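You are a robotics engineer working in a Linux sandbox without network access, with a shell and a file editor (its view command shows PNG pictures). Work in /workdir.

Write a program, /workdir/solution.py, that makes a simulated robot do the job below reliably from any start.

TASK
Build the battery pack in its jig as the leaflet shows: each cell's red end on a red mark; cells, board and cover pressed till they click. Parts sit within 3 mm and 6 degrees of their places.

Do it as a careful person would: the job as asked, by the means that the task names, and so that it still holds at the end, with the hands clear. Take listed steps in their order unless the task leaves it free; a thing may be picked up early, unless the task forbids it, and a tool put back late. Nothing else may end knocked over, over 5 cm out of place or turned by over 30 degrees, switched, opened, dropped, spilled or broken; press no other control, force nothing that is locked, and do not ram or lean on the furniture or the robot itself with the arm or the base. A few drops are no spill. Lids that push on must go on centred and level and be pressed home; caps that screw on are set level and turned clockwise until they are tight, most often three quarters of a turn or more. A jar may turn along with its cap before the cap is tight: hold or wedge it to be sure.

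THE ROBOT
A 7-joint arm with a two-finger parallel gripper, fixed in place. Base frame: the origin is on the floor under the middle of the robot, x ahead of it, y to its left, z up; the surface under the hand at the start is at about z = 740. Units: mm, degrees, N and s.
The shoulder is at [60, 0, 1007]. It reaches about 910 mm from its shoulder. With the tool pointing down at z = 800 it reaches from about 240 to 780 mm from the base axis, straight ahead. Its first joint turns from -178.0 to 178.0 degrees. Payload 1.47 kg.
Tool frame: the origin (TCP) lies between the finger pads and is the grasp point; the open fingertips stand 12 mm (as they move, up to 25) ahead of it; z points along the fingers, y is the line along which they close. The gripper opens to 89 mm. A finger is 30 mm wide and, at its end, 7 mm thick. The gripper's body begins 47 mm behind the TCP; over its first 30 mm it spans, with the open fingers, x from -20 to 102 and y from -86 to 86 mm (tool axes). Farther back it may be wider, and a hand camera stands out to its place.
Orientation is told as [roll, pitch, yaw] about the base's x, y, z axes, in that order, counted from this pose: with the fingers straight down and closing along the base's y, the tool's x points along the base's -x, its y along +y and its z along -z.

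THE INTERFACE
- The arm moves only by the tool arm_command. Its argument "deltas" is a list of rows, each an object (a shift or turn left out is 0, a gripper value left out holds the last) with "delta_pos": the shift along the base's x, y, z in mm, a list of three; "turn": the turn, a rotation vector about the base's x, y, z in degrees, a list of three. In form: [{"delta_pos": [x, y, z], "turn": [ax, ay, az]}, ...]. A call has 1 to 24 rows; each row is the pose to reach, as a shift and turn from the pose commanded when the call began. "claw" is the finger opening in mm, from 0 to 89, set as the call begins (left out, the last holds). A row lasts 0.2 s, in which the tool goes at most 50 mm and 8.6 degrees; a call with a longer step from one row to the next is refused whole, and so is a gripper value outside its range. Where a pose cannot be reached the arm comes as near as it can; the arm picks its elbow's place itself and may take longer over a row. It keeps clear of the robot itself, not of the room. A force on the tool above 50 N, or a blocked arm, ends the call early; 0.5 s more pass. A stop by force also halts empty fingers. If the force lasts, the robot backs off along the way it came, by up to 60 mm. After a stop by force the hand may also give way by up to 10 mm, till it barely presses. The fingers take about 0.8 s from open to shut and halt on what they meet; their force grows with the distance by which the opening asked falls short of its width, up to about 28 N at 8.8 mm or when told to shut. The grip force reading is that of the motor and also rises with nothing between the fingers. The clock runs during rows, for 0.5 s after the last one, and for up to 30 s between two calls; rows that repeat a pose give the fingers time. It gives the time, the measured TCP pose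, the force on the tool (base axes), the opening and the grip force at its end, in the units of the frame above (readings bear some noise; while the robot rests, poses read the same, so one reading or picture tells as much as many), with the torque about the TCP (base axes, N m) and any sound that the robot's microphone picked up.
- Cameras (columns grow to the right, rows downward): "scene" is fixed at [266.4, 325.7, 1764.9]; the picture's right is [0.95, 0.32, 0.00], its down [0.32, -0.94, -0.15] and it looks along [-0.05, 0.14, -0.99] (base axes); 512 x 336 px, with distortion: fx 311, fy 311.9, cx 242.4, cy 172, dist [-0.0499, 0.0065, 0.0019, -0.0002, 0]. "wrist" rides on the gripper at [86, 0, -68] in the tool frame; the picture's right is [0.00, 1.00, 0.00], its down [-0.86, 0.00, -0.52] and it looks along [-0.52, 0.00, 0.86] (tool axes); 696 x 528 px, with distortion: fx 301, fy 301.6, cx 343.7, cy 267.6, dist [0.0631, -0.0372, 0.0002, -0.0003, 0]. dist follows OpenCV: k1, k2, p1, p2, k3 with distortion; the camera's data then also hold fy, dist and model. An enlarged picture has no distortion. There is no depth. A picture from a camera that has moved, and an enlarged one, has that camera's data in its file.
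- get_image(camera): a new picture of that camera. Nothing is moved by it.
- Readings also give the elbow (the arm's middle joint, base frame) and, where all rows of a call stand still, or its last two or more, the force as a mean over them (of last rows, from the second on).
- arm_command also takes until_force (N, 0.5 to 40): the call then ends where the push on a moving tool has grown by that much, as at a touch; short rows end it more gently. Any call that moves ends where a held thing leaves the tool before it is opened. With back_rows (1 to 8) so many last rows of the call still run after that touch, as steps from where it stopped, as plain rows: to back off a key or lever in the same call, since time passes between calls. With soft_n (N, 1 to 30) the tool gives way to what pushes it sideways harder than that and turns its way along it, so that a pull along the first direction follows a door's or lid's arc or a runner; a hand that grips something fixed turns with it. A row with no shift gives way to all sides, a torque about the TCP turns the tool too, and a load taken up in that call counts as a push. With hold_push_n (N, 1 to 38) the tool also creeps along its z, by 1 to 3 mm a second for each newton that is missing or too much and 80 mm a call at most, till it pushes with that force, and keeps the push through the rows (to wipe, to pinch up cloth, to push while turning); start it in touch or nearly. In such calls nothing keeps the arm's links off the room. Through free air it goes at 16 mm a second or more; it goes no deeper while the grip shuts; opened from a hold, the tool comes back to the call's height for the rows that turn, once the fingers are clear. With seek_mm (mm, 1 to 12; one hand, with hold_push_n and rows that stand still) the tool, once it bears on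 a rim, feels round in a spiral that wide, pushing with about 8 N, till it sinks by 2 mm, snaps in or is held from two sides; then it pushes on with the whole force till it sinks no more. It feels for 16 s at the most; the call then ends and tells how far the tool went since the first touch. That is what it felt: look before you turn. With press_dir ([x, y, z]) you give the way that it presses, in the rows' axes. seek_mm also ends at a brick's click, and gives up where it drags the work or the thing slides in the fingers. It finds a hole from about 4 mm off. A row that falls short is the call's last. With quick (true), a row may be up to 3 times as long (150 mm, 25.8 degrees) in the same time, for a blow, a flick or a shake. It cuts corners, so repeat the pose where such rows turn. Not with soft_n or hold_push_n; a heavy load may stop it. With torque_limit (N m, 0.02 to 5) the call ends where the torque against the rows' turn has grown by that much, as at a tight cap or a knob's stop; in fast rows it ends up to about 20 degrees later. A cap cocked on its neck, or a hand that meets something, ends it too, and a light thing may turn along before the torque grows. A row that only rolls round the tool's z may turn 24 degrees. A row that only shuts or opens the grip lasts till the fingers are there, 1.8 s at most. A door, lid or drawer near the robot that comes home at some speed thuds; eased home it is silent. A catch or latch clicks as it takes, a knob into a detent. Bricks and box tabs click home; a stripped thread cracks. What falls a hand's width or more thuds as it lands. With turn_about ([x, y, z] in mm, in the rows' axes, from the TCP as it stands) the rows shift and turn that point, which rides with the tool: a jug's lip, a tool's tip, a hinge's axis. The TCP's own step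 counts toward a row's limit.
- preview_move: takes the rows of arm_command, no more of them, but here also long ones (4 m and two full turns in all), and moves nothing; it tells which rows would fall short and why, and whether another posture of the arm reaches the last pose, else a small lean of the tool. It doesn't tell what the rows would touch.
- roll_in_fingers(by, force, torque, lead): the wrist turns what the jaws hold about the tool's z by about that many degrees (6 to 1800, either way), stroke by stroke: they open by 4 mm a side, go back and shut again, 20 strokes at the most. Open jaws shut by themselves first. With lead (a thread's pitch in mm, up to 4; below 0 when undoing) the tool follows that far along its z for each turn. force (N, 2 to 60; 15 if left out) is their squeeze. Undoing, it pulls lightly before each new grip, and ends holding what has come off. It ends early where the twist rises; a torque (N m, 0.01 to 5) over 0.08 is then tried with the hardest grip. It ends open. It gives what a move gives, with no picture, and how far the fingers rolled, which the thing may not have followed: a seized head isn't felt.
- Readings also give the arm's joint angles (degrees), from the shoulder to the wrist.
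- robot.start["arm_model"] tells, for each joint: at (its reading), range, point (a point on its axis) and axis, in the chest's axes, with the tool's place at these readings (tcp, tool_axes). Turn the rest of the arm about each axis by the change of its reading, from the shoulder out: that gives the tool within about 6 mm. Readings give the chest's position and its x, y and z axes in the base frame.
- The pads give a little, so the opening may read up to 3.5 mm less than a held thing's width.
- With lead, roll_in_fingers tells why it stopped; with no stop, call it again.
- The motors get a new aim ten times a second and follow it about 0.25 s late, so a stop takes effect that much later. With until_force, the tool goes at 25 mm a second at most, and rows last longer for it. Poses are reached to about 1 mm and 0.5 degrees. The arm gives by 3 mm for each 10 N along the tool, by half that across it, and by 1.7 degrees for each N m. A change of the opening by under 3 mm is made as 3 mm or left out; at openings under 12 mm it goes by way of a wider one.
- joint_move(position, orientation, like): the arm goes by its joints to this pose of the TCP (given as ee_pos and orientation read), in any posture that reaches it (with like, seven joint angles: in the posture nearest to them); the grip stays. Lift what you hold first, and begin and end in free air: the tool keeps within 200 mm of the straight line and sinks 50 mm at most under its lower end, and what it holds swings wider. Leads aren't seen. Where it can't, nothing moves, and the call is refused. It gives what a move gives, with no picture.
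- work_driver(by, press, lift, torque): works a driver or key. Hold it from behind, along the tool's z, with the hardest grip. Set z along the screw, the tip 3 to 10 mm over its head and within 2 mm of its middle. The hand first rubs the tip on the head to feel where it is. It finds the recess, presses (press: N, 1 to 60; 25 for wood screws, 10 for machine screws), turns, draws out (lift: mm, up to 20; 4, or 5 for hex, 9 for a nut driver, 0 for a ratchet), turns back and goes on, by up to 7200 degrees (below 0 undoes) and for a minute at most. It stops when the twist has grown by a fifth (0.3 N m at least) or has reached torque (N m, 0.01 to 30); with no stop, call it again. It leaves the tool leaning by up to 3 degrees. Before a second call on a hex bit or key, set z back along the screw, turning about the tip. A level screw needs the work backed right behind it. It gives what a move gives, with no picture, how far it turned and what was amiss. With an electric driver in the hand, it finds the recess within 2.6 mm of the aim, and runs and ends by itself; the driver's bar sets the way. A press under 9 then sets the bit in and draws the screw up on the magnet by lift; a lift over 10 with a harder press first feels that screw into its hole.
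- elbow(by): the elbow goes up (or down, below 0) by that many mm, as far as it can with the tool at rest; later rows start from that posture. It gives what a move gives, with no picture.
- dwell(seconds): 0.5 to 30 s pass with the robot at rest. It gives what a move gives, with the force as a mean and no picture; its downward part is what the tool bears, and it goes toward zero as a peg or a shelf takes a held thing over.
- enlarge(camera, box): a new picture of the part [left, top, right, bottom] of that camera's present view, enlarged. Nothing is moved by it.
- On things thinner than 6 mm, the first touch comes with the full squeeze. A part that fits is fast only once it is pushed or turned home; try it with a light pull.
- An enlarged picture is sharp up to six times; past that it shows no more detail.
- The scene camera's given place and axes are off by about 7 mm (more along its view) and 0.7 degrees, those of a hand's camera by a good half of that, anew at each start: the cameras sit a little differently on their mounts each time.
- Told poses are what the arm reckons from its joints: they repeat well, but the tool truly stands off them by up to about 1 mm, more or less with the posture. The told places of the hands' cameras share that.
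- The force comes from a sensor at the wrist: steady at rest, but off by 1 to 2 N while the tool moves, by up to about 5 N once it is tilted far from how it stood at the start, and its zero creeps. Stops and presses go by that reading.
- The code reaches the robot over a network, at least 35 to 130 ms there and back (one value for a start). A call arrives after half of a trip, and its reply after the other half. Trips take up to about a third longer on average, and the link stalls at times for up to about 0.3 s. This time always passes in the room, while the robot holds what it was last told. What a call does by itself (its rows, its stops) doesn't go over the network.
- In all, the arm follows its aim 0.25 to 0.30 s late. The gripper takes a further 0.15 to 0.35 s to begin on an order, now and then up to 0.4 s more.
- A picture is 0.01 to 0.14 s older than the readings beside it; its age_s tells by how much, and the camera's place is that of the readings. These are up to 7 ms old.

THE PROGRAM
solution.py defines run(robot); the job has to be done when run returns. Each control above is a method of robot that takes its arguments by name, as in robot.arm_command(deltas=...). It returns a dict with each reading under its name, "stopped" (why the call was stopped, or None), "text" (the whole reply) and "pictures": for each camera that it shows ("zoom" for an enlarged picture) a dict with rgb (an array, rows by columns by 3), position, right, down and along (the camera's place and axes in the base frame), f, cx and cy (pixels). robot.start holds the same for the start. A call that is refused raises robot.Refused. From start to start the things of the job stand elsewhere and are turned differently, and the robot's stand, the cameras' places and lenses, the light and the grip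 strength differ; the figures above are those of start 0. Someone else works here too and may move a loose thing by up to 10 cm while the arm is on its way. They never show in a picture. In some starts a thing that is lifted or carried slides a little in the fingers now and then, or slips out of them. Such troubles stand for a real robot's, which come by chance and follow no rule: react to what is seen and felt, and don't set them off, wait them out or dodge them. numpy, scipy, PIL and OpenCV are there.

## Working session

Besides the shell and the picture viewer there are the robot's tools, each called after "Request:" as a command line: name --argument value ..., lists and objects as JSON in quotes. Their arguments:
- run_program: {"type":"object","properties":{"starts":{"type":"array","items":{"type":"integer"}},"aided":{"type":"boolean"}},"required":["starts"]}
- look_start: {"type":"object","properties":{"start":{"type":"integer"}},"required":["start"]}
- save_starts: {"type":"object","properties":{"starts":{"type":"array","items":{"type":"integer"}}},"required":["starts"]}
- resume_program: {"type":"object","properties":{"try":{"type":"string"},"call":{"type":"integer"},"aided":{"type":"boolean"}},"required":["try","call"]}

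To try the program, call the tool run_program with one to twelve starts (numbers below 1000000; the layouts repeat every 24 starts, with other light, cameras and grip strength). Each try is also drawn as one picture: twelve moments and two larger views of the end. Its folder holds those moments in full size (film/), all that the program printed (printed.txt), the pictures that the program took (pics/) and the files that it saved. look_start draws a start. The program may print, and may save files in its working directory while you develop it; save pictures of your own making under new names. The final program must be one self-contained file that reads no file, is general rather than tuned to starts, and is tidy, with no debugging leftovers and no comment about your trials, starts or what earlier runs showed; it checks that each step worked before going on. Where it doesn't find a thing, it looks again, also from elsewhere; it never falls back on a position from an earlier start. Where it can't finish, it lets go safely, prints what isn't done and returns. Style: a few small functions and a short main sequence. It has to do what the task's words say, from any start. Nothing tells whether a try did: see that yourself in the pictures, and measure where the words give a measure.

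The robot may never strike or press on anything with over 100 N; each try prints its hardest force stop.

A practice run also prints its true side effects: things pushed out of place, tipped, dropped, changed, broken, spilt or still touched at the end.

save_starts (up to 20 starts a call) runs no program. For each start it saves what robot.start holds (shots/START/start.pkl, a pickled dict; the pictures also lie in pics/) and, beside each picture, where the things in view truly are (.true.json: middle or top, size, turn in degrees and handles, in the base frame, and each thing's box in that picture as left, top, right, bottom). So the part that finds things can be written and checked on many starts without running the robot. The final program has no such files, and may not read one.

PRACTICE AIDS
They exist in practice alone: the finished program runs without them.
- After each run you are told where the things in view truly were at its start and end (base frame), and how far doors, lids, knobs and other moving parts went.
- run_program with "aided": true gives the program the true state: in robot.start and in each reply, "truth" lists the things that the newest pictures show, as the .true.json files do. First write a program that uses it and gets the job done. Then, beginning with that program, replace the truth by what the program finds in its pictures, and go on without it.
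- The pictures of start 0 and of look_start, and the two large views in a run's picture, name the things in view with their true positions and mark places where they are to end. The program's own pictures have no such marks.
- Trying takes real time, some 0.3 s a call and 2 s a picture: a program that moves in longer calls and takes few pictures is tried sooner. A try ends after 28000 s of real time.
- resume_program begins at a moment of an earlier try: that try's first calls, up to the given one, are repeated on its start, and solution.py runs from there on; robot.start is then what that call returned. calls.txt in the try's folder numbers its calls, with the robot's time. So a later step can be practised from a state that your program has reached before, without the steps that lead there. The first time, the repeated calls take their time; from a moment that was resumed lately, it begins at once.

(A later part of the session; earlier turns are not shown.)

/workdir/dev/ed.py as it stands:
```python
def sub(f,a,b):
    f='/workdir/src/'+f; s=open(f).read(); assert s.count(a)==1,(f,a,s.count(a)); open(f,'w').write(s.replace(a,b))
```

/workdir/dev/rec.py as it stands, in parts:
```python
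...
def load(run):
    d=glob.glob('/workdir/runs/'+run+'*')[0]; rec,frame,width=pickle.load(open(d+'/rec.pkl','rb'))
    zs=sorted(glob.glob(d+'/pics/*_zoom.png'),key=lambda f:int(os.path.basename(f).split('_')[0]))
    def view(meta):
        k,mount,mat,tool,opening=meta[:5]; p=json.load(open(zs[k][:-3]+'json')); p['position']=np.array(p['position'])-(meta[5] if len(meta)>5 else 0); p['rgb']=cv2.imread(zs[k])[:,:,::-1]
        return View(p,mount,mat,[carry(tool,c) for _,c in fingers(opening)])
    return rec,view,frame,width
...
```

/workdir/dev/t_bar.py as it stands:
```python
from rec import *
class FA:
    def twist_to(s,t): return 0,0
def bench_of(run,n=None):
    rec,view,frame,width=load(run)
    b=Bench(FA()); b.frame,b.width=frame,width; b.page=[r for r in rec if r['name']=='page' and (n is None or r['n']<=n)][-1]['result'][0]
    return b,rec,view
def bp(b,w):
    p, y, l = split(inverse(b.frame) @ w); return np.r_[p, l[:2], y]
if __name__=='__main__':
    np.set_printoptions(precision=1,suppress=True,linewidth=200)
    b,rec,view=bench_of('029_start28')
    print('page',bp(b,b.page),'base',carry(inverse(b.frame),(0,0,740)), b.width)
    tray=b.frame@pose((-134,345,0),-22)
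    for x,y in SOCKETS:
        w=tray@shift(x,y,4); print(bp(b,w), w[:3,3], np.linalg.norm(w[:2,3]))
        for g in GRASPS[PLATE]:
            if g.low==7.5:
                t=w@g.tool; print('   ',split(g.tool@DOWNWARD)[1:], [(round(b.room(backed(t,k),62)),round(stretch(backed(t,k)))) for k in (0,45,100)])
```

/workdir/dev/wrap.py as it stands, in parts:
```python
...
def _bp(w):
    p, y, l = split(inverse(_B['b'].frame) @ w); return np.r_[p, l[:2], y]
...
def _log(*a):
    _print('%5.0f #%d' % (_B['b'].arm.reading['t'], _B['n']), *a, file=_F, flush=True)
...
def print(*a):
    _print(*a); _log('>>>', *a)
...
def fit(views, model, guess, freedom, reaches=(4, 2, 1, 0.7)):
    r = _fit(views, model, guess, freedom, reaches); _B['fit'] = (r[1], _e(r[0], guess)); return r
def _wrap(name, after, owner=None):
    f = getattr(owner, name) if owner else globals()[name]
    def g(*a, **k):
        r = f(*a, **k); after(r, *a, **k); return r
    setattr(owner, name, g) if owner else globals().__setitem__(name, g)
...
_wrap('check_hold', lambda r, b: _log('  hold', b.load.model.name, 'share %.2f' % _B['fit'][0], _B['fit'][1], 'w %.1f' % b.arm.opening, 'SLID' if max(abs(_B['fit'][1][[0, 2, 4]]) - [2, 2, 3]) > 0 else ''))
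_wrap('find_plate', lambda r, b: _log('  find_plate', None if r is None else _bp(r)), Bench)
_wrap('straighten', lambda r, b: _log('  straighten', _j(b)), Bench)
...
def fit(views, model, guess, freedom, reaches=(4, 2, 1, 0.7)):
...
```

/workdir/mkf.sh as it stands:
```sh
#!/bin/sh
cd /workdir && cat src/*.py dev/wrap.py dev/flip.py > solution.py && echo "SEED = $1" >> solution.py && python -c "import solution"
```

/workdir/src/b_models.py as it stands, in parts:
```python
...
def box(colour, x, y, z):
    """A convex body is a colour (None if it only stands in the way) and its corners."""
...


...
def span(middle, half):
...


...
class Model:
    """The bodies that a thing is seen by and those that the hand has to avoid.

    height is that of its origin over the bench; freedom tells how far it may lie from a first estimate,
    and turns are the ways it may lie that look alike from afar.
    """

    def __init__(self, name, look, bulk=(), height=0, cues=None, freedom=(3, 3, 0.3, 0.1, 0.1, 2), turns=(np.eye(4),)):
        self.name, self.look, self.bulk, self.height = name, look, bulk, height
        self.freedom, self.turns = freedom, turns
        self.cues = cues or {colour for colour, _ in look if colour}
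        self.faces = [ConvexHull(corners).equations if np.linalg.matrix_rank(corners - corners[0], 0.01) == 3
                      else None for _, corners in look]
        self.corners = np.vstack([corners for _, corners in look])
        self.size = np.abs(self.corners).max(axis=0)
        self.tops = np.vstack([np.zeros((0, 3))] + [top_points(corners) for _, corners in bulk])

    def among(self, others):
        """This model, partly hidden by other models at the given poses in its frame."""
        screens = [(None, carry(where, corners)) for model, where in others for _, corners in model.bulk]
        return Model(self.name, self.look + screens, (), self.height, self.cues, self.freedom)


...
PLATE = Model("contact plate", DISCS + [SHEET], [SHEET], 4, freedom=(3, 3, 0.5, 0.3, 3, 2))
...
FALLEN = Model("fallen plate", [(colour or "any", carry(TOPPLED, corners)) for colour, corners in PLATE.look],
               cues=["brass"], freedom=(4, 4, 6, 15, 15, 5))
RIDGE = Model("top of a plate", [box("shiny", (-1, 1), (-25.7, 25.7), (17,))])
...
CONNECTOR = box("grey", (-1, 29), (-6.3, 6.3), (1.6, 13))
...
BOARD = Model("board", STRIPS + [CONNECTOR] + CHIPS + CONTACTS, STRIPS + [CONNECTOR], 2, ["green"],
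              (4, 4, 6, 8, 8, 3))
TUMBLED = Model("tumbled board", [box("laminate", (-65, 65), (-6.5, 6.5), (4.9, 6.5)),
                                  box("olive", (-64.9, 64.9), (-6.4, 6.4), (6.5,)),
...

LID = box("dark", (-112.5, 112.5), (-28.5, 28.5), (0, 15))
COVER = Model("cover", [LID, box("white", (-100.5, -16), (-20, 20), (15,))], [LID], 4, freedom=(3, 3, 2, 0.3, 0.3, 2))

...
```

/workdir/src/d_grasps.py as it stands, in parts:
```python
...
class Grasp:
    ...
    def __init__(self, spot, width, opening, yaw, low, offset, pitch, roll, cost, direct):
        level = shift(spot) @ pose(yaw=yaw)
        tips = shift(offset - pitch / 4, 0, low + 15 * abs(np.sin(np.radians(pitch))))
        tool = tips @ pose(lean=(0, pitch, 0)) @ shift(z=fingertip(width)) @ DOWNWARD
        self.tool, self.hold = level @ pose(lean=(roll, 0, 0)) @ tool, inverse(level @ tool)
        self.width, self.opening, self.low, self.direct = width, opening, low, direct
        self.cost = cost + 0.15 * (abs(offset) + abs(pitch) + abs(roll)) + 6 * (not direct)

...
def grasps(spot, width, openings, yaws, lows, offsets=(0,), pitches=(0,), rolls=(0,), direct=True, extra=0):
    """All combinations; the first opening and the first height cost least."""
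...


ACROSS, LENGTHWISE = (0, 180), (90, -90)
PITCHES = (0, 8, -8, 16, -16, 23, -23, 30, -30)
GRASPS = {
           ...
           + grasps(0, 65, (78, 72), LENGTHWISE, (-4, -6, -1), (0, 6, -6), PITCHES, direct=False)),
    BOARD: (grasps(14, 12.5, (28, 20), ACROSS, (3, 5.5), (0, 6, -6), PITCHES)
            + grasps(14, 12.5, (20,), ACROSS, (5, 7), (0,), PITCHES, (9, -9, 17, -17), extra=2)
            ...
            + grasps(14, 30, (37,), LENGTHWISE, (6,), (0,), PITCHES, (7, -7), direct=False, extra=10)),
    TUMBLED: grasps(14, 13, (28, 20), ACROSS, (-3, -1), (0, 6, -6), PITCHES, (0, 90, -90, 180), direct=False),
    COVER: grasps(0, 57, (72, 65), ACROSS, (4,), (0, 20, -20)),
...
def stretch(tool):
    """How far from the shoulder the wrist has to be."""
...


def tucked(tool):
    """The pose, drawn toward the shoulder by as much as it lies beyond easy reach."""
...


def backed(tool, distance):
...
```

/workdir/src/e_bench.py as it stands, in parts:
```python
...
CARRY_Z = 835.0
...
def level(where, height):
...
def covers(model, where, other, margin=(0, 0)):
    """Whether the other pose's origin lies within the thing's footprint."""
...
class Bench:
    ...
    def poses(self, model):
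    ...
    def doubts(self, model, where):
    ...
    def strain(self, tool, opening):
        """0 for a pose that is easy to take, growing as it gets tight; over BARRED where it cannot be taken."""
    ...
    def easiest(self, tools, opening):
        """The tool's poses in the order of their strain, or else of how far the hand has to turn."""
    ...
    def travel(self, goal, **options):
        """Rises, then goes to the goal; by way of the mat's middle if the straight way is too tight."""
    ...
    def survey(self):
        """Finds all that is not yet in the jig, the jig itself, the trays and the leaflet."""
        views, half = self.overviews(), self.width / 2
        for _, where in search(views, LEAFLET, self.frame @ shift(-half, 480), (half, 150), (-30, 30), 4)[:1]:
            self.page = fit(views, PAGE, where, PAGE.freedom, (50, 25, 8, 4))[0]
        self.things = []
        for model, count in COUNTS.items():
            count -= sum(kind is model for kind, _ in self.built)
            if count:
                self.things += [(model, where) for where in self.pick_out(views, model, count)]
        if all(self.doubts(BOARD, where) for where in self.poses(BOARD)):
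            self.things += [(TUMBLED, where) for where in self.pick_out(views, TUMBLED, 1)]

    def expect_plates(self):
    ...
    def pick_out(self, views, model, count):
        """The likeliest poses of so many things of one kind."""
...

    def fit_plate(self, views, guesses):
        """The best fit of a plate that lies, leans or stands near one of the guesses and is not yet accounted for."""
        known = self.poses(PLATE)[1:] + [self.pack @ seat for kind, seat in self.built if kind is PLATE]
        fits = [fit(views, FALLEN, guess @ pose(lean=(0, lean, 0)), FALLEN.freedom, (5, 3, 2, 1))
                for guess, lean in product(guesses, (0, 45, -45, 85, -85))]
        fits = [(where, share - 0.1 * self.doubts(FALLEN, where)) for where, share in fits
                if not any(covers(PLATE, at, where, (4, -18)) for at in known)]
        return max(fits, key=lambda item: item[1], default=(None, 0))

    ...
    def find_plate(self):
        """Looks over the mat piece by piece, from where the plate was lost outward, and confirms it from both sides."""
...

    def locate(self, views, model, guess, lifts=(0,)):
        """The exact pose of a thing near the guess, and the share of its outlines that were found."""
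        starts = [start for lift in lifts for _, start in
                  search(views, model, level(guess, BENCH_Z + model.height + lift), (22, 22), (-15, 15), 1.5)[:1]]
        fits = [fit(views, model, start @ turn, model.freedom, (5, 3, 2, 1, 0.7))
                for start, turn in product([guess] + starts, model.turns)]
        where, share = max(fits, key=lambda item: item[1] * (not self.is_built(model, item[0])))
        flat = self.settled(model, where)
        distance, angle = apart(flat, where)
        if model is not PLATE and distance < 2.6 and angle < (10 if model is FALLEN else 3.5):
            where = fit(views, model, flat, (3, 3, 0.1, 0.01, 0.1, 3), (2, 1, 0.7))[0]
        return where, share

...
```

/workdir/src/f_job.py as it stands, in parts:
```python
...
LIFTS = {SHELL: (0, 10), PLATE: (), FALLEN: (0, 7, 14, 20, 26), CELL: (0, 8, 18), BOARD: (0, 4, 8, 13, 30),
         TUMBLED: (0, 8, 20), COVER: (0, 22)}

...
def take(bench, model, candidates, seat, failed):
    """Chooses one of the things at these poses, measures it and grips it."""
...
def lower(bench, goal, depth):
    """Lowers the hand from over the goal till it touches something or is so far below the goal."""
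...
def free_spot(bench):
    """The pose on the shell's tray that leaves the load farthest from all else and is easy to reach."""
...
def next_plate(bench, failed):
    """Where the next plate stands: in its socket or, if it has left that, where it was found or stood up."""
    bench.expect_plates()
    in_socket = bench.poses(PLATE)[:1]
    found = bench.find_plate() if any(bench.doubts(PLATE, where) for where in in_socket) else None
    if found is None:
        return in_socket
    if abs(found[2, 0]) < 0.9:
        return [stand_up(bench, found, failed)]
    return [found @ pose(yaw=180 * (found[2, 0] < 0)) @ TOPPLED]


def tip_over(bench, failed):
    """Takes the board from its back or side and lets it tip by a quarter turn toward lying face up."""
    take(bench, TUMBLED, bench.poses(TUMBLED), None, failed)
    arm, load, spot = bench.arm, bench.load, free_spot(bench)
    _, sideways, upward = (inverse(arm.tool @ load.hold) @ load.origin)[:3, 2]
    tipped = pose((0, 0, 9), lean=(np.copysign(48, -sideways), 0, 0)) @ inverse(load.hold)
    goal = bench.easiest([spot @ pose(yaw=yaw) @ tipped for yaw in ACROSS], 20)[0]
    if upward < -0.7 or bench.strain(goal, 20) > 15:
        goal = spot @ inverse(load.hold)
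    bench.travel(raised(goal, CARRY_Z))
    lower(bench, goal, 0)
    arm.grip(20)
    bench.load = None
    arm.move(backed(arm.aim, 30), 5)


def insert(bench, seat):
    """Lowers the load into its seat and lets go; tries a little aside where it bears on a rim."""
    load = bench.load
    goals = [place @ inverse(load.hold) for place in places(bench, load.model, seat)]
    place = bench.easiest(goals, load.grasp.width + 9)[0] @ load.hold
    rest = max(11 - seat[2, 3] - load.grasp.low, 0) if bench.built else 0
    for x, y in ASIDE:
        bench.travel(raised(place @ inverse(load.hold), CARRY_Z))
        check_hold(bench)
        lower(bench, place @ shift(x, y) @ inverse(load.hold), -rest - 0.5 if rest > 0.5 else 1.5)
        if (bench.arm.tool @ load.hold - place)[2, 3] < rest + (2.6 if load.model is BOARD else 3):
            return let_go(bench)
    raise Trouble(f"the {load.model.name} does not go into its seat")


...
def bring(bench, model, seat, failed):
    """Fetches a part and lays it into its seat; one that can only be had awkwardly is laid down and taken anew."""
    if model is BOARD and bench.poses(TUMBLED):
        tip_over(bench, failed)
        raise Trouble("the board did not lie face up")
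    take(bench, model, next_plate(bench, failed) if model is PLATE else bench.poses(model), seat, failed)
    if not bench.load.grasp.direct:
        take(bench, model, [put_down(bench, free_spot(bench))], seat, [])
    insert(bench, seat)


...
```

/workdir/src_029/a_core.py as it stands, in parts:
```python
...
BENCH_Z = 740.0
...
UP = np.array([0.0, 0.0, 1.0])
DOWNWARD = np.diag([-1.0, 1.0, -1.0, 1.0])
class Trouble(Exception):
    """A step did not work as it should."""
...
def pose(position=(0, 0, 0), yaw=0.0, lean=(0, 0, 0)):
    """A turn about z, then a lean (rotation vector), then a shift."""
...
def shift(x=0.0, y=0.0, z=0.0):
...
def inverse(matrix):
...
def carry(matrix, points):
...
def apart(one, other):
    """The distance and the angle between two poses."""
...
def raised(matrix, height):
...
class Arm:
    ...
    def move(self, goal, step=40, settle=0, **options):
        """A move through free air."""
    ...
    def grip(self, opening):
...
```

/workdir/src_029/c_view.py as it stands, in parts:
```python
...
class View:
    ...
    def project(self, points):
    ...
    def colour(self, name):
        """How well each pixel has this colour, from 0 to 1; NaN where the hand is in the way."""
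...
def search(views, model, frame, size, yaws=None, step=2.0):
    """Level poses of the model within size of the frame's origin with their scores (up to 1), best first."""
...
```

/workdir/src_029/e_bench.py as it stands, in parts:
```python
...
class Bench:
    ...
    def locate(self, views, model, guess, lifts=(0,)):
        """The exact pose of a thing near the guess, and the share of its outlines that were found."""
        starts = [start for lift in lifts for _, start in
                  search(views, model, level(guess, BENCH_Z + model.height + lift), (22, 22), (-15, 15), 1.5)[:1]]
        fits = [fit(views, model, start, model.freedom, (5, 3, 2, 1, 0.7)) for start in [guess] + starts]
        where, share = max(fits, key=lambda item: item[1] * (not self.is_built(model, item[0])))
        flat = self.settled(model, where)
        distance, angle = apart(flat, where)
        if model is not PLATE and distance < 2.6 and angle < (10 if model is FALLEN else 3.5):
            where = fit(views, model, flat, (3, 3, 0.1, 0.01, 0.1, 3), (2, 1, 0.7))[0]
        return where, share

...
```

```bash
cd /workdir/dev && cat > t30.py <<'E'
from t_bar import *
np.set_printoptions(precision=1,suppress=True,linewidth=200)
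ims=[]
for run,ns,p in (('030_start27',(249,272,296),(-15,491,750)),('030_start1',(95,),(559,-297,746)),('030_start11',(92,),(412,-309,751)),('030_start18',(92,),(442,-133,746))):
  b,rec,view=bench_of(run)
  for n in ns:
    rs=[r for r in rec if r['n']==n]
    for r in rs:
        if r['name'].startswith('tumb'): print(run,bp(b,r['result'][0]),r['result'][1])
    for m in rs[0]['views']:
        v=view(m); c=v.project(np.array(p,float)).astype(int)
        im=np.clip(v.rgb*1.3,0,255).astype(np.uint8); g=np.dstack([np.nan_to_num(v.colour('laminate'))*255]*3).astype(np.uint8)
        ims.append(np.vstack([cv2.resize(cv2.copyMakeBorder(I,65,65,65,65,0)[c[1]+25:c[1]+105,c[0]:c[0]+130] if 0 else cv2.copyMakeBorder(I,65,65,65,65,0)[c[1]+15:c[1]+115,c[0]:c[0]+130],(260,200),interpolation=cv2.INTER_CUBIC) for I in (im,g)]))
cv2.imwrite('/workdir/pics/a.png',np.vstack([np.hstack(ims[:6]),np.hstack(ims[6:])])[:,:,::-1])
E
python t30.py; python rec.py 030_start11 142:tumb 179:tumb; cp ../pics/a.png ../pics/b.png; python t30.py >/dev/null
```

```text
Traceback (most recent call last):
  File "/workdir/dev/t30.py", line 10, in <module>
    for m in rs[0]['views']:
             ~~^^^
IndexError: list index out of range
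Traceback (most recent call last):
  File "/workdir/dev/t30.py", line 10, in <module>
    for m in rs[0]['views']:
             ~~^^^
IndexError: list index out of range
```

View /workdir/pics/a.png

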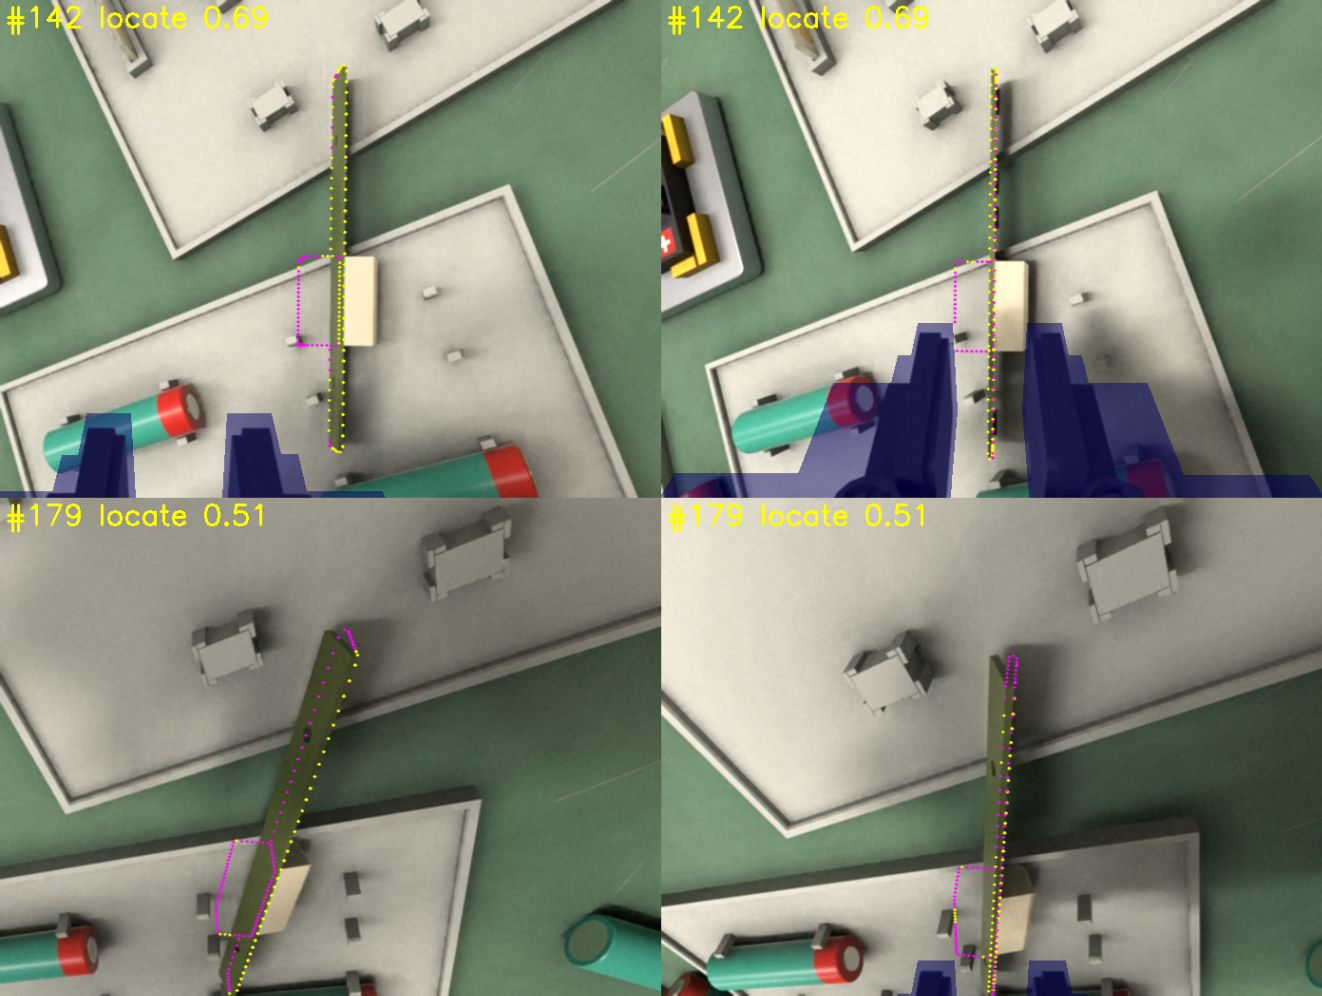

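View /workdir/pics/b.png

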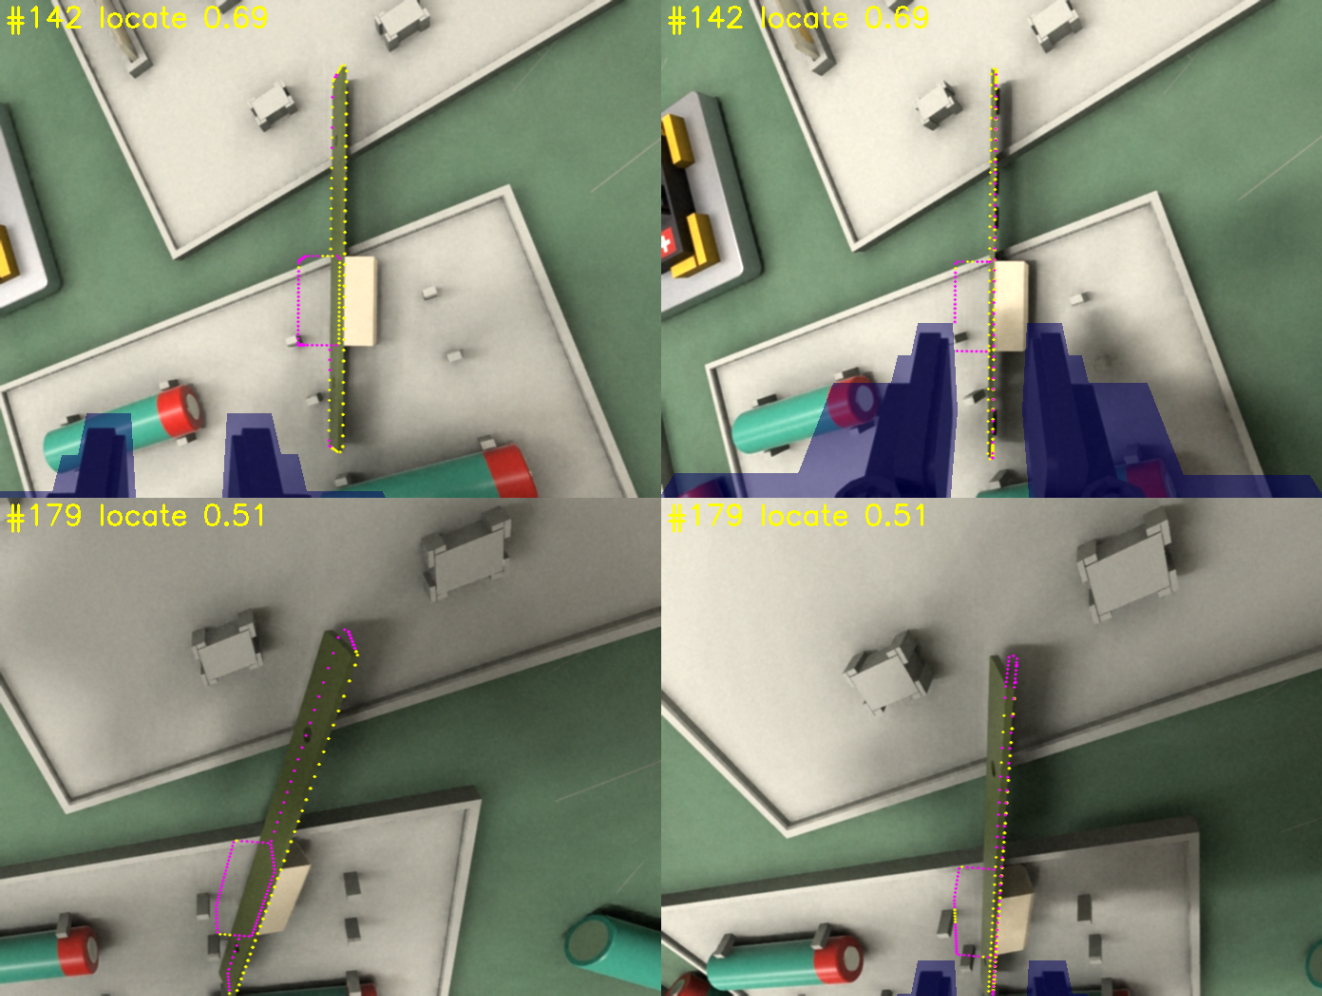

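```bash
cd /workdir/dev && sed -i "s#d=glob.glob('/workdir/runs/'+run+'\*')\[0\]#d='/workdir/runs/'+run#" rec.py && python t30.py
```

```text
030_start1 [-109.7  313.6   -0.2   24.7   40.4 -120.8] 0.7911832946635731
030_start11 [-195.3  214.9    7.7   12.1   33.7 -111. ] 0.8258823529411765
```

View /workdir/pics/a.png

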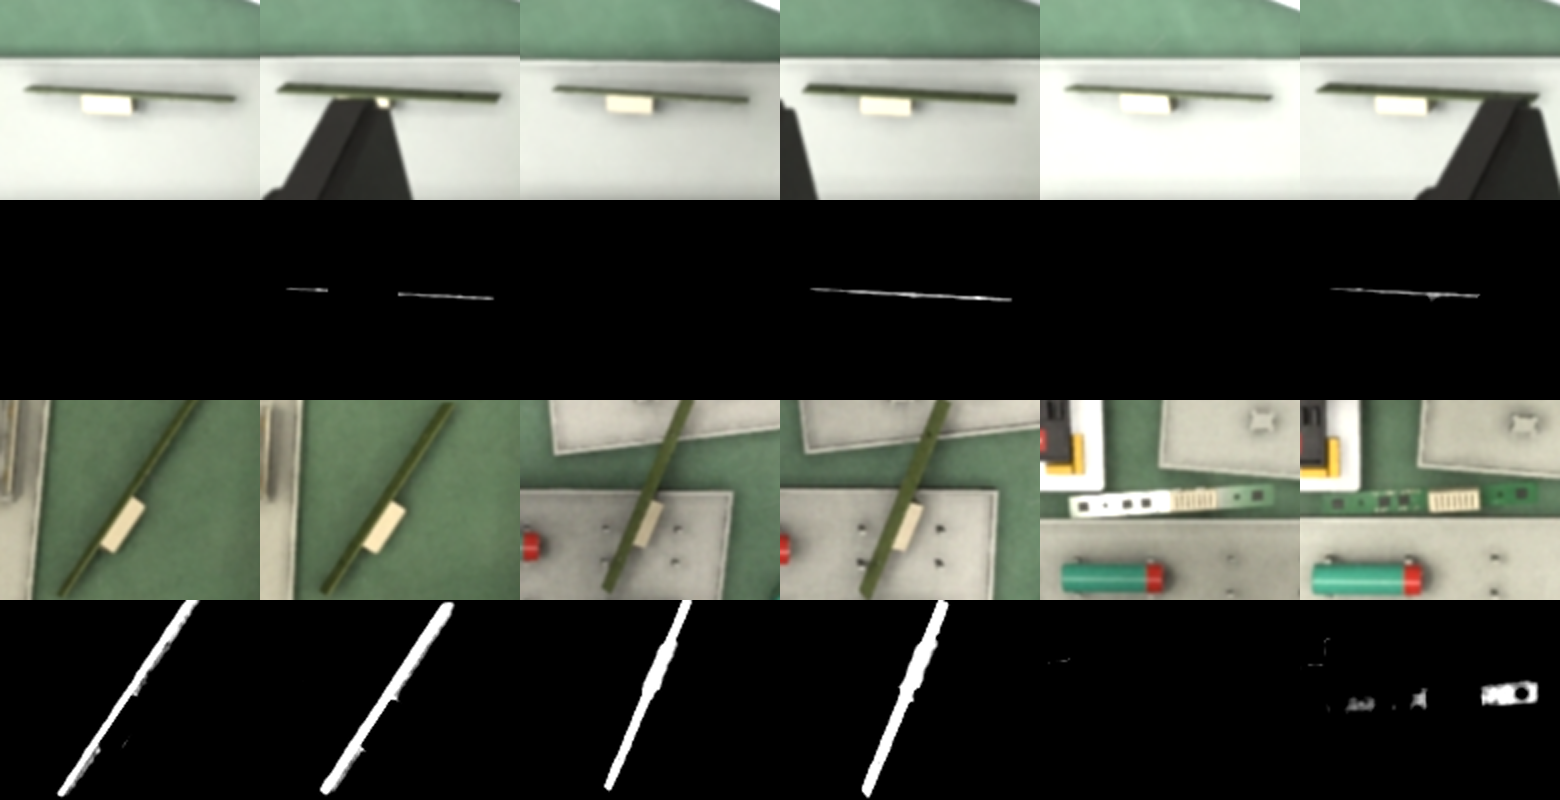

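```bash
cd /workdir/dev && python - <<'E'
from ed import sub
import re
sub('b_models.py','''    and turns are the ways it may lie that look alike from afar.''','''    and turns are the ways in which it may have landed after a fall.''')
sub('b_models.py','''               cues=["brass"], freedom=(4, 4, 6, 15, 15, 5))''','''               (), 0, ["brass"], (4, 4, 6, 15, 15, 5), [pose(lean=(0, lean, 0)) for lean in (0, 45, -45, 85, -85)])''')
s=open('/workdir/src/b_models.py').read()
a=s.index('TUMBLED = Model('); b=s.index('\nLID = box(')
s=s[:a]+'''ON_EDGE = pose((0, -0.8, 0), lean=(-90, 0, 0))
FACES = [box("laminate", (-65, 65), (-6.5, 6.5), (0, 1.6)), box("olive", (-64.9, 64.9), (-6.4, 6.4), (0,)),
         ("any", CONNECTOR[1])]
TUMBLED = Model("tumbled board", [(colour, carry(ON_EDGE, corners)) for colour, corners in FACES],
                (), 0, ["laminate"], (4, 4, 6, 15, 8, 3),
                [pose(yaw=yaw) @ pose(lean=(roll, 0, 0)) for yaw in (0, 180) for roll in (0, 90, -90, 180)])
'''+s[b:]
s=s.replace(', turns=(np.eye(4),)):',', turns=()):')
open('/workdir/src/b_models.py','w').write(s)
sub('d_grasps.py','''        level = shift(spot) @ pose(yaw=yaw)''','''        level = pose(spot, yaw)''')
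s=open('/workdir/src/d_grasps.py').read()
s=s.replace('TUMBLED: grasps(14, 13,','TUMBLED: grasps((14, 5.7, 0), 13,').replace('grasps(14, ','grasps(PLUG, ').replace('PITCHES = (','PLUG = (14, 0, 0)\nPITCHES = (')
open('/workdir/src/d_grasps.py','w').write(s)
sub('e_bench.py','''        if all(self.doubts(BOARD, where) for where in self.poses(BOARD)):
            self.things += [(TUMBLED, where) for where in self.pick_out(views, TUMBLED, 1)]
''','')
sub('e_bench.py','''        fits = [fit(views, model, start @ turn, model.freedom, (5, 3, 2, 1, 0.7))
                for start, turn in product([guess] + starts, model.turns)]
''','''        fits = [fit(views, model, start, model.freedom, (5, 3, 2, 1, 0.7)) for start in [guess] + starts]
''')
s=open('/workdir/src/e_bench.py').read()
a=s.index('    def fit_plate('); b=s.index('    def locate(')
s=s[:a]+'''    def fit_lost(self, views, model, guesses):
        """The best fit of a thing that has landed any way up near one of the guesses and is not yet accounted for."""
        known = self.poses(PLATE)[1:] + [self.pack @ seat for kind, seat in self.built if kind is PLATE]
        fits = [fit(views, model, guess @ turn, model.freedom, (5, 3, 2, 1))
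                for guess, turn in product(guesses, model.turns)]
        fits = [(where, share - 0.1 * self.doubts(model, where)) for where, share in fits
                if not any(covers(PLATE, at, where, (4, -18)) for at in known)]
        return max(fits, key=lambda item: item[1], default=(None, 0))

    def look_down(self, spot, half):
        """A picture of the bench round a spot, in a list that is empty if the hand cannot go over it."""
        look = tucked(level(spot, BENCH_Z + 140) @ DOWNWARD)
        if self.strain(look, 89) > 30 or stretch(look) < 230:
            return []
        self.travel(look, claw=89)
        return [self.view(carry(spot, box(None, span(0, half), span(0, half), (0,))[1]))]

    def find_lost(self, model):
        """Looks over the mat piece by piece, from where the thing was lost outward, and confirms it from both sides."""
        lost_at = self.jig if self.lost_at is None else self.lost_at
        stagger, axis, length = self.surveys % 3 * 20, model.size.argmax(), model.size.max()
        tiles = [(self.frame @ pose((x - stagger, y - stagger, 10), yaw), yaw)
                 for x in np.arange(-70, -self.width, -130) for y in (80, 210, 340, 450) for yaw in ACROSS]
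        for tile, _ in sorted(tiles, key=lambda item: apart(item[0], lost_at)[0] + item[1] / 2):
            views = self.look_down(tile, 65 + length)
            guesses = search(views, model, tile, (72, 72), (-90, 90), 1.5)[:5] if views else []
            where, share = self.fit_lost(views, model, [guess for _, guess in guesses])
            if share > 0.6:
                spot = pose(where[:3, 3], np.degrees(np.arctan2(where[1, axis], where[0, axis])))
                views += [view for yaw in LENGTHWISE for view in self.look_down(spot @ pose(yaw=yaw), 20 + length)]
                where, share = self.fit_lost(views, model, [spot @ pose(UP * lift, -90 * axis) for lift in (0, -6, 6)])
                if share > 0.6:
                    return where
        return None

'''+s[b:]
open('/workdir/src/e_bench.py','w').write(s)
sub('f_job.py','''         TUMBLED: (0, 8, 20), COVER''','''         TUMBLED: (), COVER''')
sub('f_job.py','bench.find_plate()','bench.find_lost(FALLEN)')
s=open('/workdir/src/f_job.py').read()
a=s.index('def tip_over('); b=s.index('def insert(')
s=s[:a]+'''def tip_over(bench, tumbled, failed):
    """Takes the board from its back or side and lets it tip by a quarter turn toward lying face up."""
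    take(bench, TUMBLED, [tumbled], None, failed)
    arm, load, spot = bench.arm, bench.load, free_spot(bench)
    facing = (inverse(arm.tool @ load.hold) @ load.origin)[1, 1]
    tipped = pose((0, 0, 10), lean=(np.copysign(48, facing), 0, 0)) @ inverse(load.hold)
    goal = bench.easiest([spot @ pose(yaw=yaw) @ tipped for yaw in ACROSS], 20)[0]
    if bench.strain(goal, 20) > 15:
        goal = spot @ inverse(load.hold)
    bench.travel(raised(goal, CARRY_Z))
    lower(bench, goal, 12)
    arm.move(shift(z=3.5) @ arm.aim)
    arm.grip(20)
    bench.load, bench.lost_at = None, spot
    arm.move(backed(arm.aim, 30), 5)


def next_board(bench, failed):
    """Where the board lies face up; if it is not seen so, it is searched for and tipped over."""
    for _ in range(3 * all(bench.doubts(BOARD, where) for where in bench.poses(BOARD))):
        found = bench.find_lost(TUMBLED)
        if found is None:
            break
        if found[2, 1] > 0.7:
            return [found @ ON_EDGE]
        tip_over(bench, found, failed)
    return bench.poses(BOARD)


'''+s[b:]
open('/workdir/src/f_job.py','w').write(s)
sub('f_job.py','''    if model is BOARD and bench.poses(TUMBLED):
        tip_over(bench, failed)
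        raise Trouble("the board did not lie face up")
    take(bench, model, next_plate(bench, failed) if model is PLATE else bench.poses(model), seat, failed)
''','''    finder = {PLATE: next_plate, BOARD: next_board}.get(model)
    take(bench, model, finder(bench, failed) if finder else bench.poses(model), seat, failed)
''')
s=open('wrap.py').read()
s=s.replace("_wrap('find_plate', lambda r, b: _log('  find_plate', None if r is None else _bp(r)), Bench)","_wrap('find_lost', lambda r, b, m: _log('  find_lost', None if r is None else (_bp(r), np.round(r[2, :3], 2).tolist())), Bench)")
open('wrap.py','w').write(s)
E
grep -n "def fit_plate\|find_plate" -r ../src; ../mkf.sh 0
cat > lg.sh <<'E'
#!/bin/sh
# lg.sh run pattern nlines
for d in /workdir/runs/$1_start*; do echo == $d; sed -n "/$2/,\$p" $d/log.txt | grep -v "inspect\|straighten\|NOREACH\|locate jig\|sits False\|HEARD/STOP snap" | sed -E 's/survey.*(cell \[[^]]*\] \| )/survey /; s/cover \[[^]]*\]//; s/ F \[.*//' | cut -c1-170 | head -${3:-24}; done
E
chmod +x lg.sh
```

```text
(no output)
```

Request:
run_program --starts '[18,27,1,11]'

```text
start 18: the program ran to its end; ended at 1168 s after 1088 calls; force stops 0; side effects: none; picture: runs/031_start18/film.png
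truly, at the start (base frame, mm): battery jig middle [495.0, 40.0, 749.0], turned -90.0 degrees; battery shell middle [374.0, 121.0, 756.0], turned -89.0 degrees; contact plate middle [566.0, -155.0, 753.0], turned -94.0 degrees; contact plate middle [563.0, -197.0, 753.0], turned -94.0 degrees; contact plate middle [560.0, -239.0, 753.0], turned -94.0 degrees; contact plate middle [557.0, -281.0, 753.0], turned -94.0 degrees; protection board middle [493.0, -347.0, 746.0], turned -1.0 degrees; battery cover middle [286.0, 119.0, 751.0], turned -89.0 degrees; lithium cell middle [646.0, -359.0, 749.0], turned -15.0 degrees; lithium cell middle [371.0, -308.0, 749.0], turned 73.0 degrees; lithium cell middle [275.0, -328.0, 749.0], turned 160.0 degrees; lithium cell middle [396.0, -96.0, 753.0], turned -90.0 degrees; lithium cell middle [334.0, -193.0, 753.0], turned -17.0 degrees; plate tray middle [530.0, -216.0, 746.0], turned -94.0 degrees; cell tray middle [344.0, -146.0, 747.0], turned -90.0 degrees; battery leaflet middle [767.0, 12.0, 873.0], turned -77.0 degrees
truly, at the end (base frame, mm): battery jig middle [495.0, 40.0, 749.0], turned -90.0 degrees; battery shell middle [495.0, 40.0, 764.0], turned -90.0 degrees; contact plate middle [566.0, -155.0, 753.0], turned -94.0 degrees; contact plate middle [563.0, -197.0, 753.0], turned -94.0 degrees; contact plate middle [560.0, -239.0, 753.0], turned -94.0 degrees; contact plate middle [557.0, -281.0, 753.0], turned -94.0 degrees; protection board middle [378.0, 121.0, 750.0], turned -89.0 degrees; battery cover middle [286.0, 119.0, 751.0], turned -89.0 degrees; lithium cell middle [219.0, -196.0, 749.0], turned -81.0 degrees; lithium cell middle [646.0, -359.0, 749.0], turned -15.0 degrees; lithium cell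 middle [371.0, -308.0, 749.0], turned 73.0 degrees; lithium cell middle [275.0, -328.0, 749.0], turned 160.0 degrees; shell tray middle [330.0, 120.0, 743.0], turned -89.0 degrees; laptop service cover middle [437.0, 500.0, 761.0], turned -94.0 degrees; print key middle [617.0, 310.0, 831.0], slid to -0.0 (shut 0.0, open 2.0); cell tray middle [344.0, -146.0, 747.0], turned -90.0 degrees
truly, parts that move: print key slides from 0 (shut) to 2 (open) mm: -0 at the start, -0 to -0 on the way, -0 at the end; cover screw turns from 0 (shut) to 720 (open) degrees: 720 at the start, 720 to 720 on the way, 720 at the end
Trouble: a move was stopped: stopped in row 6: the held thing left the tool; the commanded pose is now the measured one
Trouble: a move was stopped: stopped in row 4: the held thing left the tool; the commanded pose is now the measured one
Trouble: the board is not where it was seen
Trouble: the board is not where it was seen
Trouble: a pose is out of reach
Trouble: no board is in sight and in reach
Trouble: no board is in sight and in reach
Trouble: no board is in sight and in reach
Trouble: no board is in sight and in reach
Trouble: no board is in sight and in reach
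Not done: board

start 27: the program ran to its end; ended at 2063 s after 1785 calls; force stops 0; side effects: none; picture: runs/031_start27/film.png
truly, at the start (base frame, mm): battery jig middle [5.0, 625.0, 749.0], turned 159.0 degrees; battery shell middle [-15.0, 474.0, 756.0], turned 0.0 degrees; contact plate middle [251.0, 660.0, 753.0], turned -4.0 degrees; contact plate middle [292.0, 658.0, 753.0], turned -4.0 degrees; contact plate middle [334.0, 655.0, 753.0], turned -4.0 degrees; contact plate middle [376.0, 652.0, 753.0], turned -4.0 degrees; protection board middle [435.0, 608.0, 746.0], turned 101.0 degrees; battery cover middle [-15.0, 386.0, 751.0], turned 0.0 degrees; lithium cell middle [428.0, 376.0, 749.0], turned -120.0 degrees; lithium cell middle [425.0, 435.0, 749.0], turned -127.0 degrees; lithium cell middle [205.0, 430.0, 753.0], turned 180.0 degrees; lithium cell middle [305.0, 430.0, 753.0], turned 0.0 degrees; lithium cell middle [128.0, 470.0, 749.0], turned -96.0 degrees; lithium cell middle [305.0, 482.0, 753.0], turned 180.0 degrees; shell tray middle [-15.0, 430.0, 743.0], turned 0.0 degrees; cell tray middle [255.0, 430.0, 747.0], turned 0.0 degrees
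truly, at the end (base frame, mm): battery jig middle [5.0, 625.0, 749.0], turned 159.0 degrees; battery shell middle [5.0, 625.0, 764.0], turned -21.0 degrees; contact plate middle [251.0, 660.0, 753.0], turned -4.0 degrees; contact plate middle [292.0, 658.0, 753.0], turned -4.0 degrees; contact plate middle [334.0, 655.0, 753.0], turned -4.0 degrees; contact plate middle [376.0, 652.0, 753.0], turned -4.0 degrees; protection board middle [-16.0, 480.0, 750.0], turned 0.0 degrees; battery cover middle [-15.0, 386.0, 751.0], turned 0.0 degrees; lithium cell middle [428.0, 376.0, 749.0], turned -120.0 degrees; lithium cell middle [425.0, 435.0, 749.0], turned -127.0 degrees; lithium cell middle [205.0, 430.0, 753.0], turned 180.0 degrees; lithium cell middle [305.0, 430.0, 753.0], turned 0.0 degrees; lithium cell middle [128.0, 470.0, 749.0], turned -96.0 degrees; lithium cell middle [305.0, 482.0, 753.0], turned 180.0 degrees; plate tray middle [311.0, 624.0, 746.0], turned -4.0 degrees; cell tray middle [255.0, 430.0, 747.0], turned 0.0 degrees
truly, parts that move: print key slides from 0 (shut) to 2 (open) mm: -0 at the start, -0 to -0 on the way, -0 at the end; cover screw turns from 0 (shut) to 720 (open) degrees: 720 at the start, 720 to 720 on the way, 720 at the end
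Trouble: test drop
Trouble: no board is in sight and in reach
Trouble: no board is in sight and in reach
Trouble: no board is in sight and in reach
Trouble: no board is in sight and in reach
Trouble: no board is in sight and in reach
Trouble: no board is in sight and in reach
Trouble: no board is in sight and in reach
Trouble: no board is in sight and in reach
Not done: board

start 1: the program ran to its end; ended at 172 s after 140 calls; force stops 0; side effects: none; picture: runs/031_start1/film.png
truly, at the start (base frame, mm): battery jig middle [568.0, 107.0, 749.0], turned -99.0 degrees; battery shell middle [430.0, 107.0, 756.0], turned -88.0 degrees; contact plate middle [589.0, -93.0, 753.0], turned -90.0 degrees; contact plate middle [589.0, -135.0, 753.0], turned -90.0 degrees; contact plate middle [589.0, -177.0, 753.0], turned -90.0 degrees; contact plate middle [588.0, -219.0, 753.0], turned -90.0 degrees; protection board middle [699.0, -316.0, 746.0], turned 4.0 degrees; battery cover middle [342.0, 104.0, 751.0], turned -88.0 degrees; lithium cell middle [310.0, -321.0, 749.0], turned 69.0 degrees; lithium cell middle [388.0, -336.0, 749.0], turned -136.0 degrees; lithium cell middle [380.0, -105.0, 753.0], turned 90.0 degrees; lithium cell middle [380.0, -205.0, 753.0], turned -90.0 degrees; lithium cell middle [432.0, -105.0, 753.0], turned -90.0 degrees; lithium cell middle [270.0, -31.0, 749.0], turned 90.0 degrees; shell tray middle [386.0, 106.0, 743.0], turned -88.0 degrees; print key middle [667.0, 310.0, 831.0], slid to -0.0 (shut 0.0, open 2.0)
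truly, at the end (base frame, mm): battery jig middle [568.0, 107.0, 749.0], turned -99.0 degrees; battery shell middle [568.0, 107.0, 764.0], turned -99.0 degrees; contact plate middle [589.0, -93.0, 753.0], turned -90.0 degrees; contact plate middle [589.0, -135.0, 753.0], turned -90.0 degrees; contact plate middle [589.0, -177.0, 753.0], turned -90.0 degrees; contact plate middle [588.0, -219.0, 753.0], turned -90.0 degrees; protection board middle [568.0, 107.0, 779.0], turned -99.0 degrees; battery cover middle [342.0, 104.0, 751.0], turned -88.0 degrees; lithium cell middle [310.0, -321.0, 749.0], turned 69.0 degrees; lithium cell middle [388.0, -336.0, 749.0], turned -136.0 degrees; lithium cell middle [380.0, -105.0, 753.0], turned 90.0 degrees; lithium cell middle [380.0, -205.0, 753.0], turned -90.0 degrees; lithium cell middle [432.0, -105.0, 753.0], turned -90.0 degrees; lithium cell middle [270.0, -31.0, 749.0], turned 90.0 degrees; shell tray middle [386.0, 106.0, 743.0], turned -88.0 degrees; battery leaflet middle [830.0, 35.0, 873.0], turned -96.0 degrees
truly, parts that move: print key slides from 0 (shut) to 2 (open) mm: -0 at the start, -0 to -0 on the way, -0 at the end
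Trouble: test drop
The battery pack is built.

start 11: the program ran to its end; ended at 1444 s after 1249 calls; force stops 0; side effects: none; picture: runs/031_start11/film.png
truly, at the start (base frame, mm): battery jig middle [495.0, -60.0, 749.0], turned -90.0 degrees; battery shell middle [372.0, 29.0, 756.0], turned -92.0 degrees; contact plate middle [546.0, -255.0, 753.0], turned -83.0 degrees; contact plate middle [552.0, -297.0, 753.0], turned -83.0 degrees; contact plate middle [557.0, -339.0, 753.0], turned -83.0 degrees; contact plate middle [562.0, -380.0, 753.0], turned -83.0 degrees; protection board middle [472.0, -361.0, 757.0], turned 77.0 degrees; battery cover middle [284.0, 32.0, 751.0], turned -92.0 degrees; lithium cell middle [602.0, -144.0, 749.0], turned -36.0 degrees; lithium cell middle [233.0, -417.0, 749.0], turned 126.0 degrees; lithium cell middle [332.0, -130.0, 749.0], turned 13.0 degrees; lithium cell middle [330.0, -305.0, 753.0], turned -90.0 degrees; lithium cell middle [382.0, -205.0, 753.0], turned -90.0 degrees; lithium cell middle [335.0, -429.0, 749.0], turned -123.0 degrees; print key middle [617.0, 210.0, 831.0], slid to -0.0 (shut 0.0, open 2.0); shell tray middle [328.0, 30.0, 743.0], turned -92.0 degrees
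truly, at the end (base frame, mm): battery jig middle [506.0, -60.0, 749.0], turned -94.0 degrees; battery shell middle [506.0, -61.0, 764.0], turned -94.0 degrees; contact plate middle [546.0, -255.0, 753.0], turned -83.0 degrees; contact plate middle [552.0, -297.0, 753.0], turned -83.0 degrees; contact plate middle [557.0, -339.0, 753.0], turned -83.0 degrees; contact plate middle [562.0, -380.0, 753.0], turned -83.0 degrees; lithium cell middle [233.0, -417.0, 749.0], turned 126.0 degrees; lithium cell middle [330.0, -305.0, 753.0], turned -90.0 degrees; lithium cell middle [335.0, -429.0, 749.0], turned -123.0 degrees; plate tray middle [522.0, -322.0, 746.0], turned -83.0 degrees; battery leaflet middle [754.0, -146.0, 873.0], turned -88.0 degrees; cell tray middle [330.0, -255.0, 747.0], turned -90.0 degrees
truly, parts that move: print key slides from 0 (shut) to 2 (open) mm: -0 at the start, -0 to -0 on the way, -0 at the end; cover screw turns from 0 (shut) to 720 (open) degrees: 720 at the start, 720 to 720 on the way, 720 at the end
Trouble: test drop
Trouble: a pose is out of reach
Trouble: a pose is out of reach
Trouble: no board is in sight and in reach
Trouble: a pose is out of reach
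Trouble: no board is in sight and in reach
Trouble: no board is in sight and in reach
Trouble: no board is in sight and in reach
Trouble: no board is in sight and in reach
Not done: board
```

```bash
cd /workdir/dev && ./lg.sh 031 DROP 22
```

```text
== /workdir/runs/031_start1
  108 #89 DROP [-249.1  249.7   36.2  -34.1  -32.5 -136.4]
  108 #89 >>> Trouble: test drop
  118 #100 survey board [-252  249    6 -133] | 
  142 #120   locate board share 0.81 [-252.4  248.4    4.    -0.     0.  -133.5] moved [ 0.6  0.4 -2.5 -4.1  1.5 -0. ]
  147 #123   took board w 12.0 cost 3.6 direct [17.   0.  34.1  0.  16.   0. ] dev [-0.3  0.  -0.2] room 63 stretch 315
  154 #127   hold board share 0.45 [ 0.2  0.2  2.  -0.  -2.4 -0.4] w 12.0 SLID
  159 #129   touch True tool-goal [0.3 0.2 1.7] z 806.4
  166 #133   touch True tool-goal [-0.3  0.2  6.5] z 810.5
  172 #140 sits True board share 0.92 [-0.6  0.2  0.  -0.1 -0.  -0.1]
  172 #140 >>> The battery pack is built.
== /workdir/runs/031_start11
   89 #82 DROP [-189.4  200.6   50.9  -10.7  -53.4 -101.3]
   89 #82 >>> Trouble: test drop
   96 #92 survey 
  132 #121   find_lost (array([-180.7,  210.8,   16.2,   31.8,   79.2, -111.5]), [-0.01, -1.0, 0.08])
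  138 #127   locate tumbled board share 0.95 [-181.   210.2   17.4   33.9   83.8 -112.2] moved [ 0.7 -1.2  0.  -5.1  0.2 -0.6]
  143 #130   took tumbled board w 12.7 cost 24.8 STAGE [  24.2  -22.6    0.    82.8   35.2 -157. ] dev [-0.5  0.  -0.2] room 28 stretch 292
  154 #135   touch True tool-goal [-0.3 -0.5 13.4] z 779.9
  178 #154   find_lost (array([-526.6,  181.3,   16.7,  -89.7,    6.7,   -4.2]), [-0.0, -1.0, 0.0])
  185 #160   locate tumbled board share 0.97 [-526.9  181.1   16.5  -93.9    7.    -4.2] moved [-0.2  0.2 -0.2 -4.2 -0.   0. ]
  190 #163   took tumbled board w 12.7 cost 19.5 STAGE [ 14.  -16.8   0.   90.    0.    0. ] dev [ 0.2  0.  -0.1] room 61 stretch 262
  201 #168   touch True tool-goal [ 0.3 -0.1  7. ] z 774.7
  206 #173 >>> Trouble: a pose is out of reach
  218 #187 survey 
  257 #217   find_lost (array([-527.4,  181. ,   16.5,  -88.3,    5.3,   -3.5]), [0.0, -1.0, 0.03])
  264 #223   locate tumbled board share 0.65 [-527.5  180.7   15.9 -100.1    6.    -3.4] moved [ -0.1   0.6  -0.3 -11.9  -0.    0. ]
  270 #226   took tumbled board w 13.2 cost 22.0 STAGE [ 14.  -18.8   0.   90.   -0.  180. ] dev [ 0.1  0.  -0.1] room 56 stretch 292
  278 #233 >>> Trouble: a pose is out of reach
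  290 #239   touch True tool-goal [-0.   0.3  2.6] z 775.5
  302 #252 survey 
  331 #278   find_lost (array([-526.8,  183. ,   16.7,  -87.2,    4.6,   -3. ]), [-0.0, -1.0, 0.05])
  344 #285   locate tumbled board share 0.68 [-527.2  182.9   16.4  -99.1    5.2   -3.1] moved [ -0.4   0.3  -0.2 -12.   -0.   -0.2]
  357 #293   took tumbled board w 13.2 cost 20.5 STAGE [ 14.  -18.8   0.   90.    0.    0. ] dev [-0.1  0.   0.2] room 58 stretch 288
== /workdir/runs/031_start18
== /workdir/runs/031_start27
   95 #88 DROP [-290.4  371.    55.2   48.9   20.7 -157. ]
   95 #88 >>> Trouble: test drop
  106 #98 survey 
  146 #129   find_lost (array([-308.4,  412.2,    6.5,    3.2,    1.1, -159.8]), [-0.0, -0.06, 1.0])
  160 #137   locate tumbled board share 0.89 [-308.6  412.     6.5   -0.     0.  -159.8] moved [ 0.2  0.2  0.   3.3 -0.  -0.1]
  165 #140   took tumbled board w 13.3 cost 7.2 STAGE [ 15.5   5.7  24.3   0.    8.  180. ] dev [ 0.2  0.  -0.3] room 22 stretch 615
  180 #146   touch True tool-goal [ 0.  -0.5  6.9] z 775.8
  401 #330   find_lost None
  401 #330 >>> Trouble: no board is in sight and in reach
  410 #340 survey 
  645 #533   find_lost None
  645 #533 >>> Trouble: no board is in sight and in reach
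  653 #543 survey 
  874 #748   find_lost None
  874 #748 >>> Trouble: no board is in sight and in reach
  883 #758 survey 
 1109 #953   find_lost None
 1109 #953 >>> Trouble: no board is in sight and in reach
 1117 #963 survey 
 1341 #1157   find_lost None
 1341 #1157 >>> Trouble: no board is in sight and in reach
 1349 #1167 survey 
```

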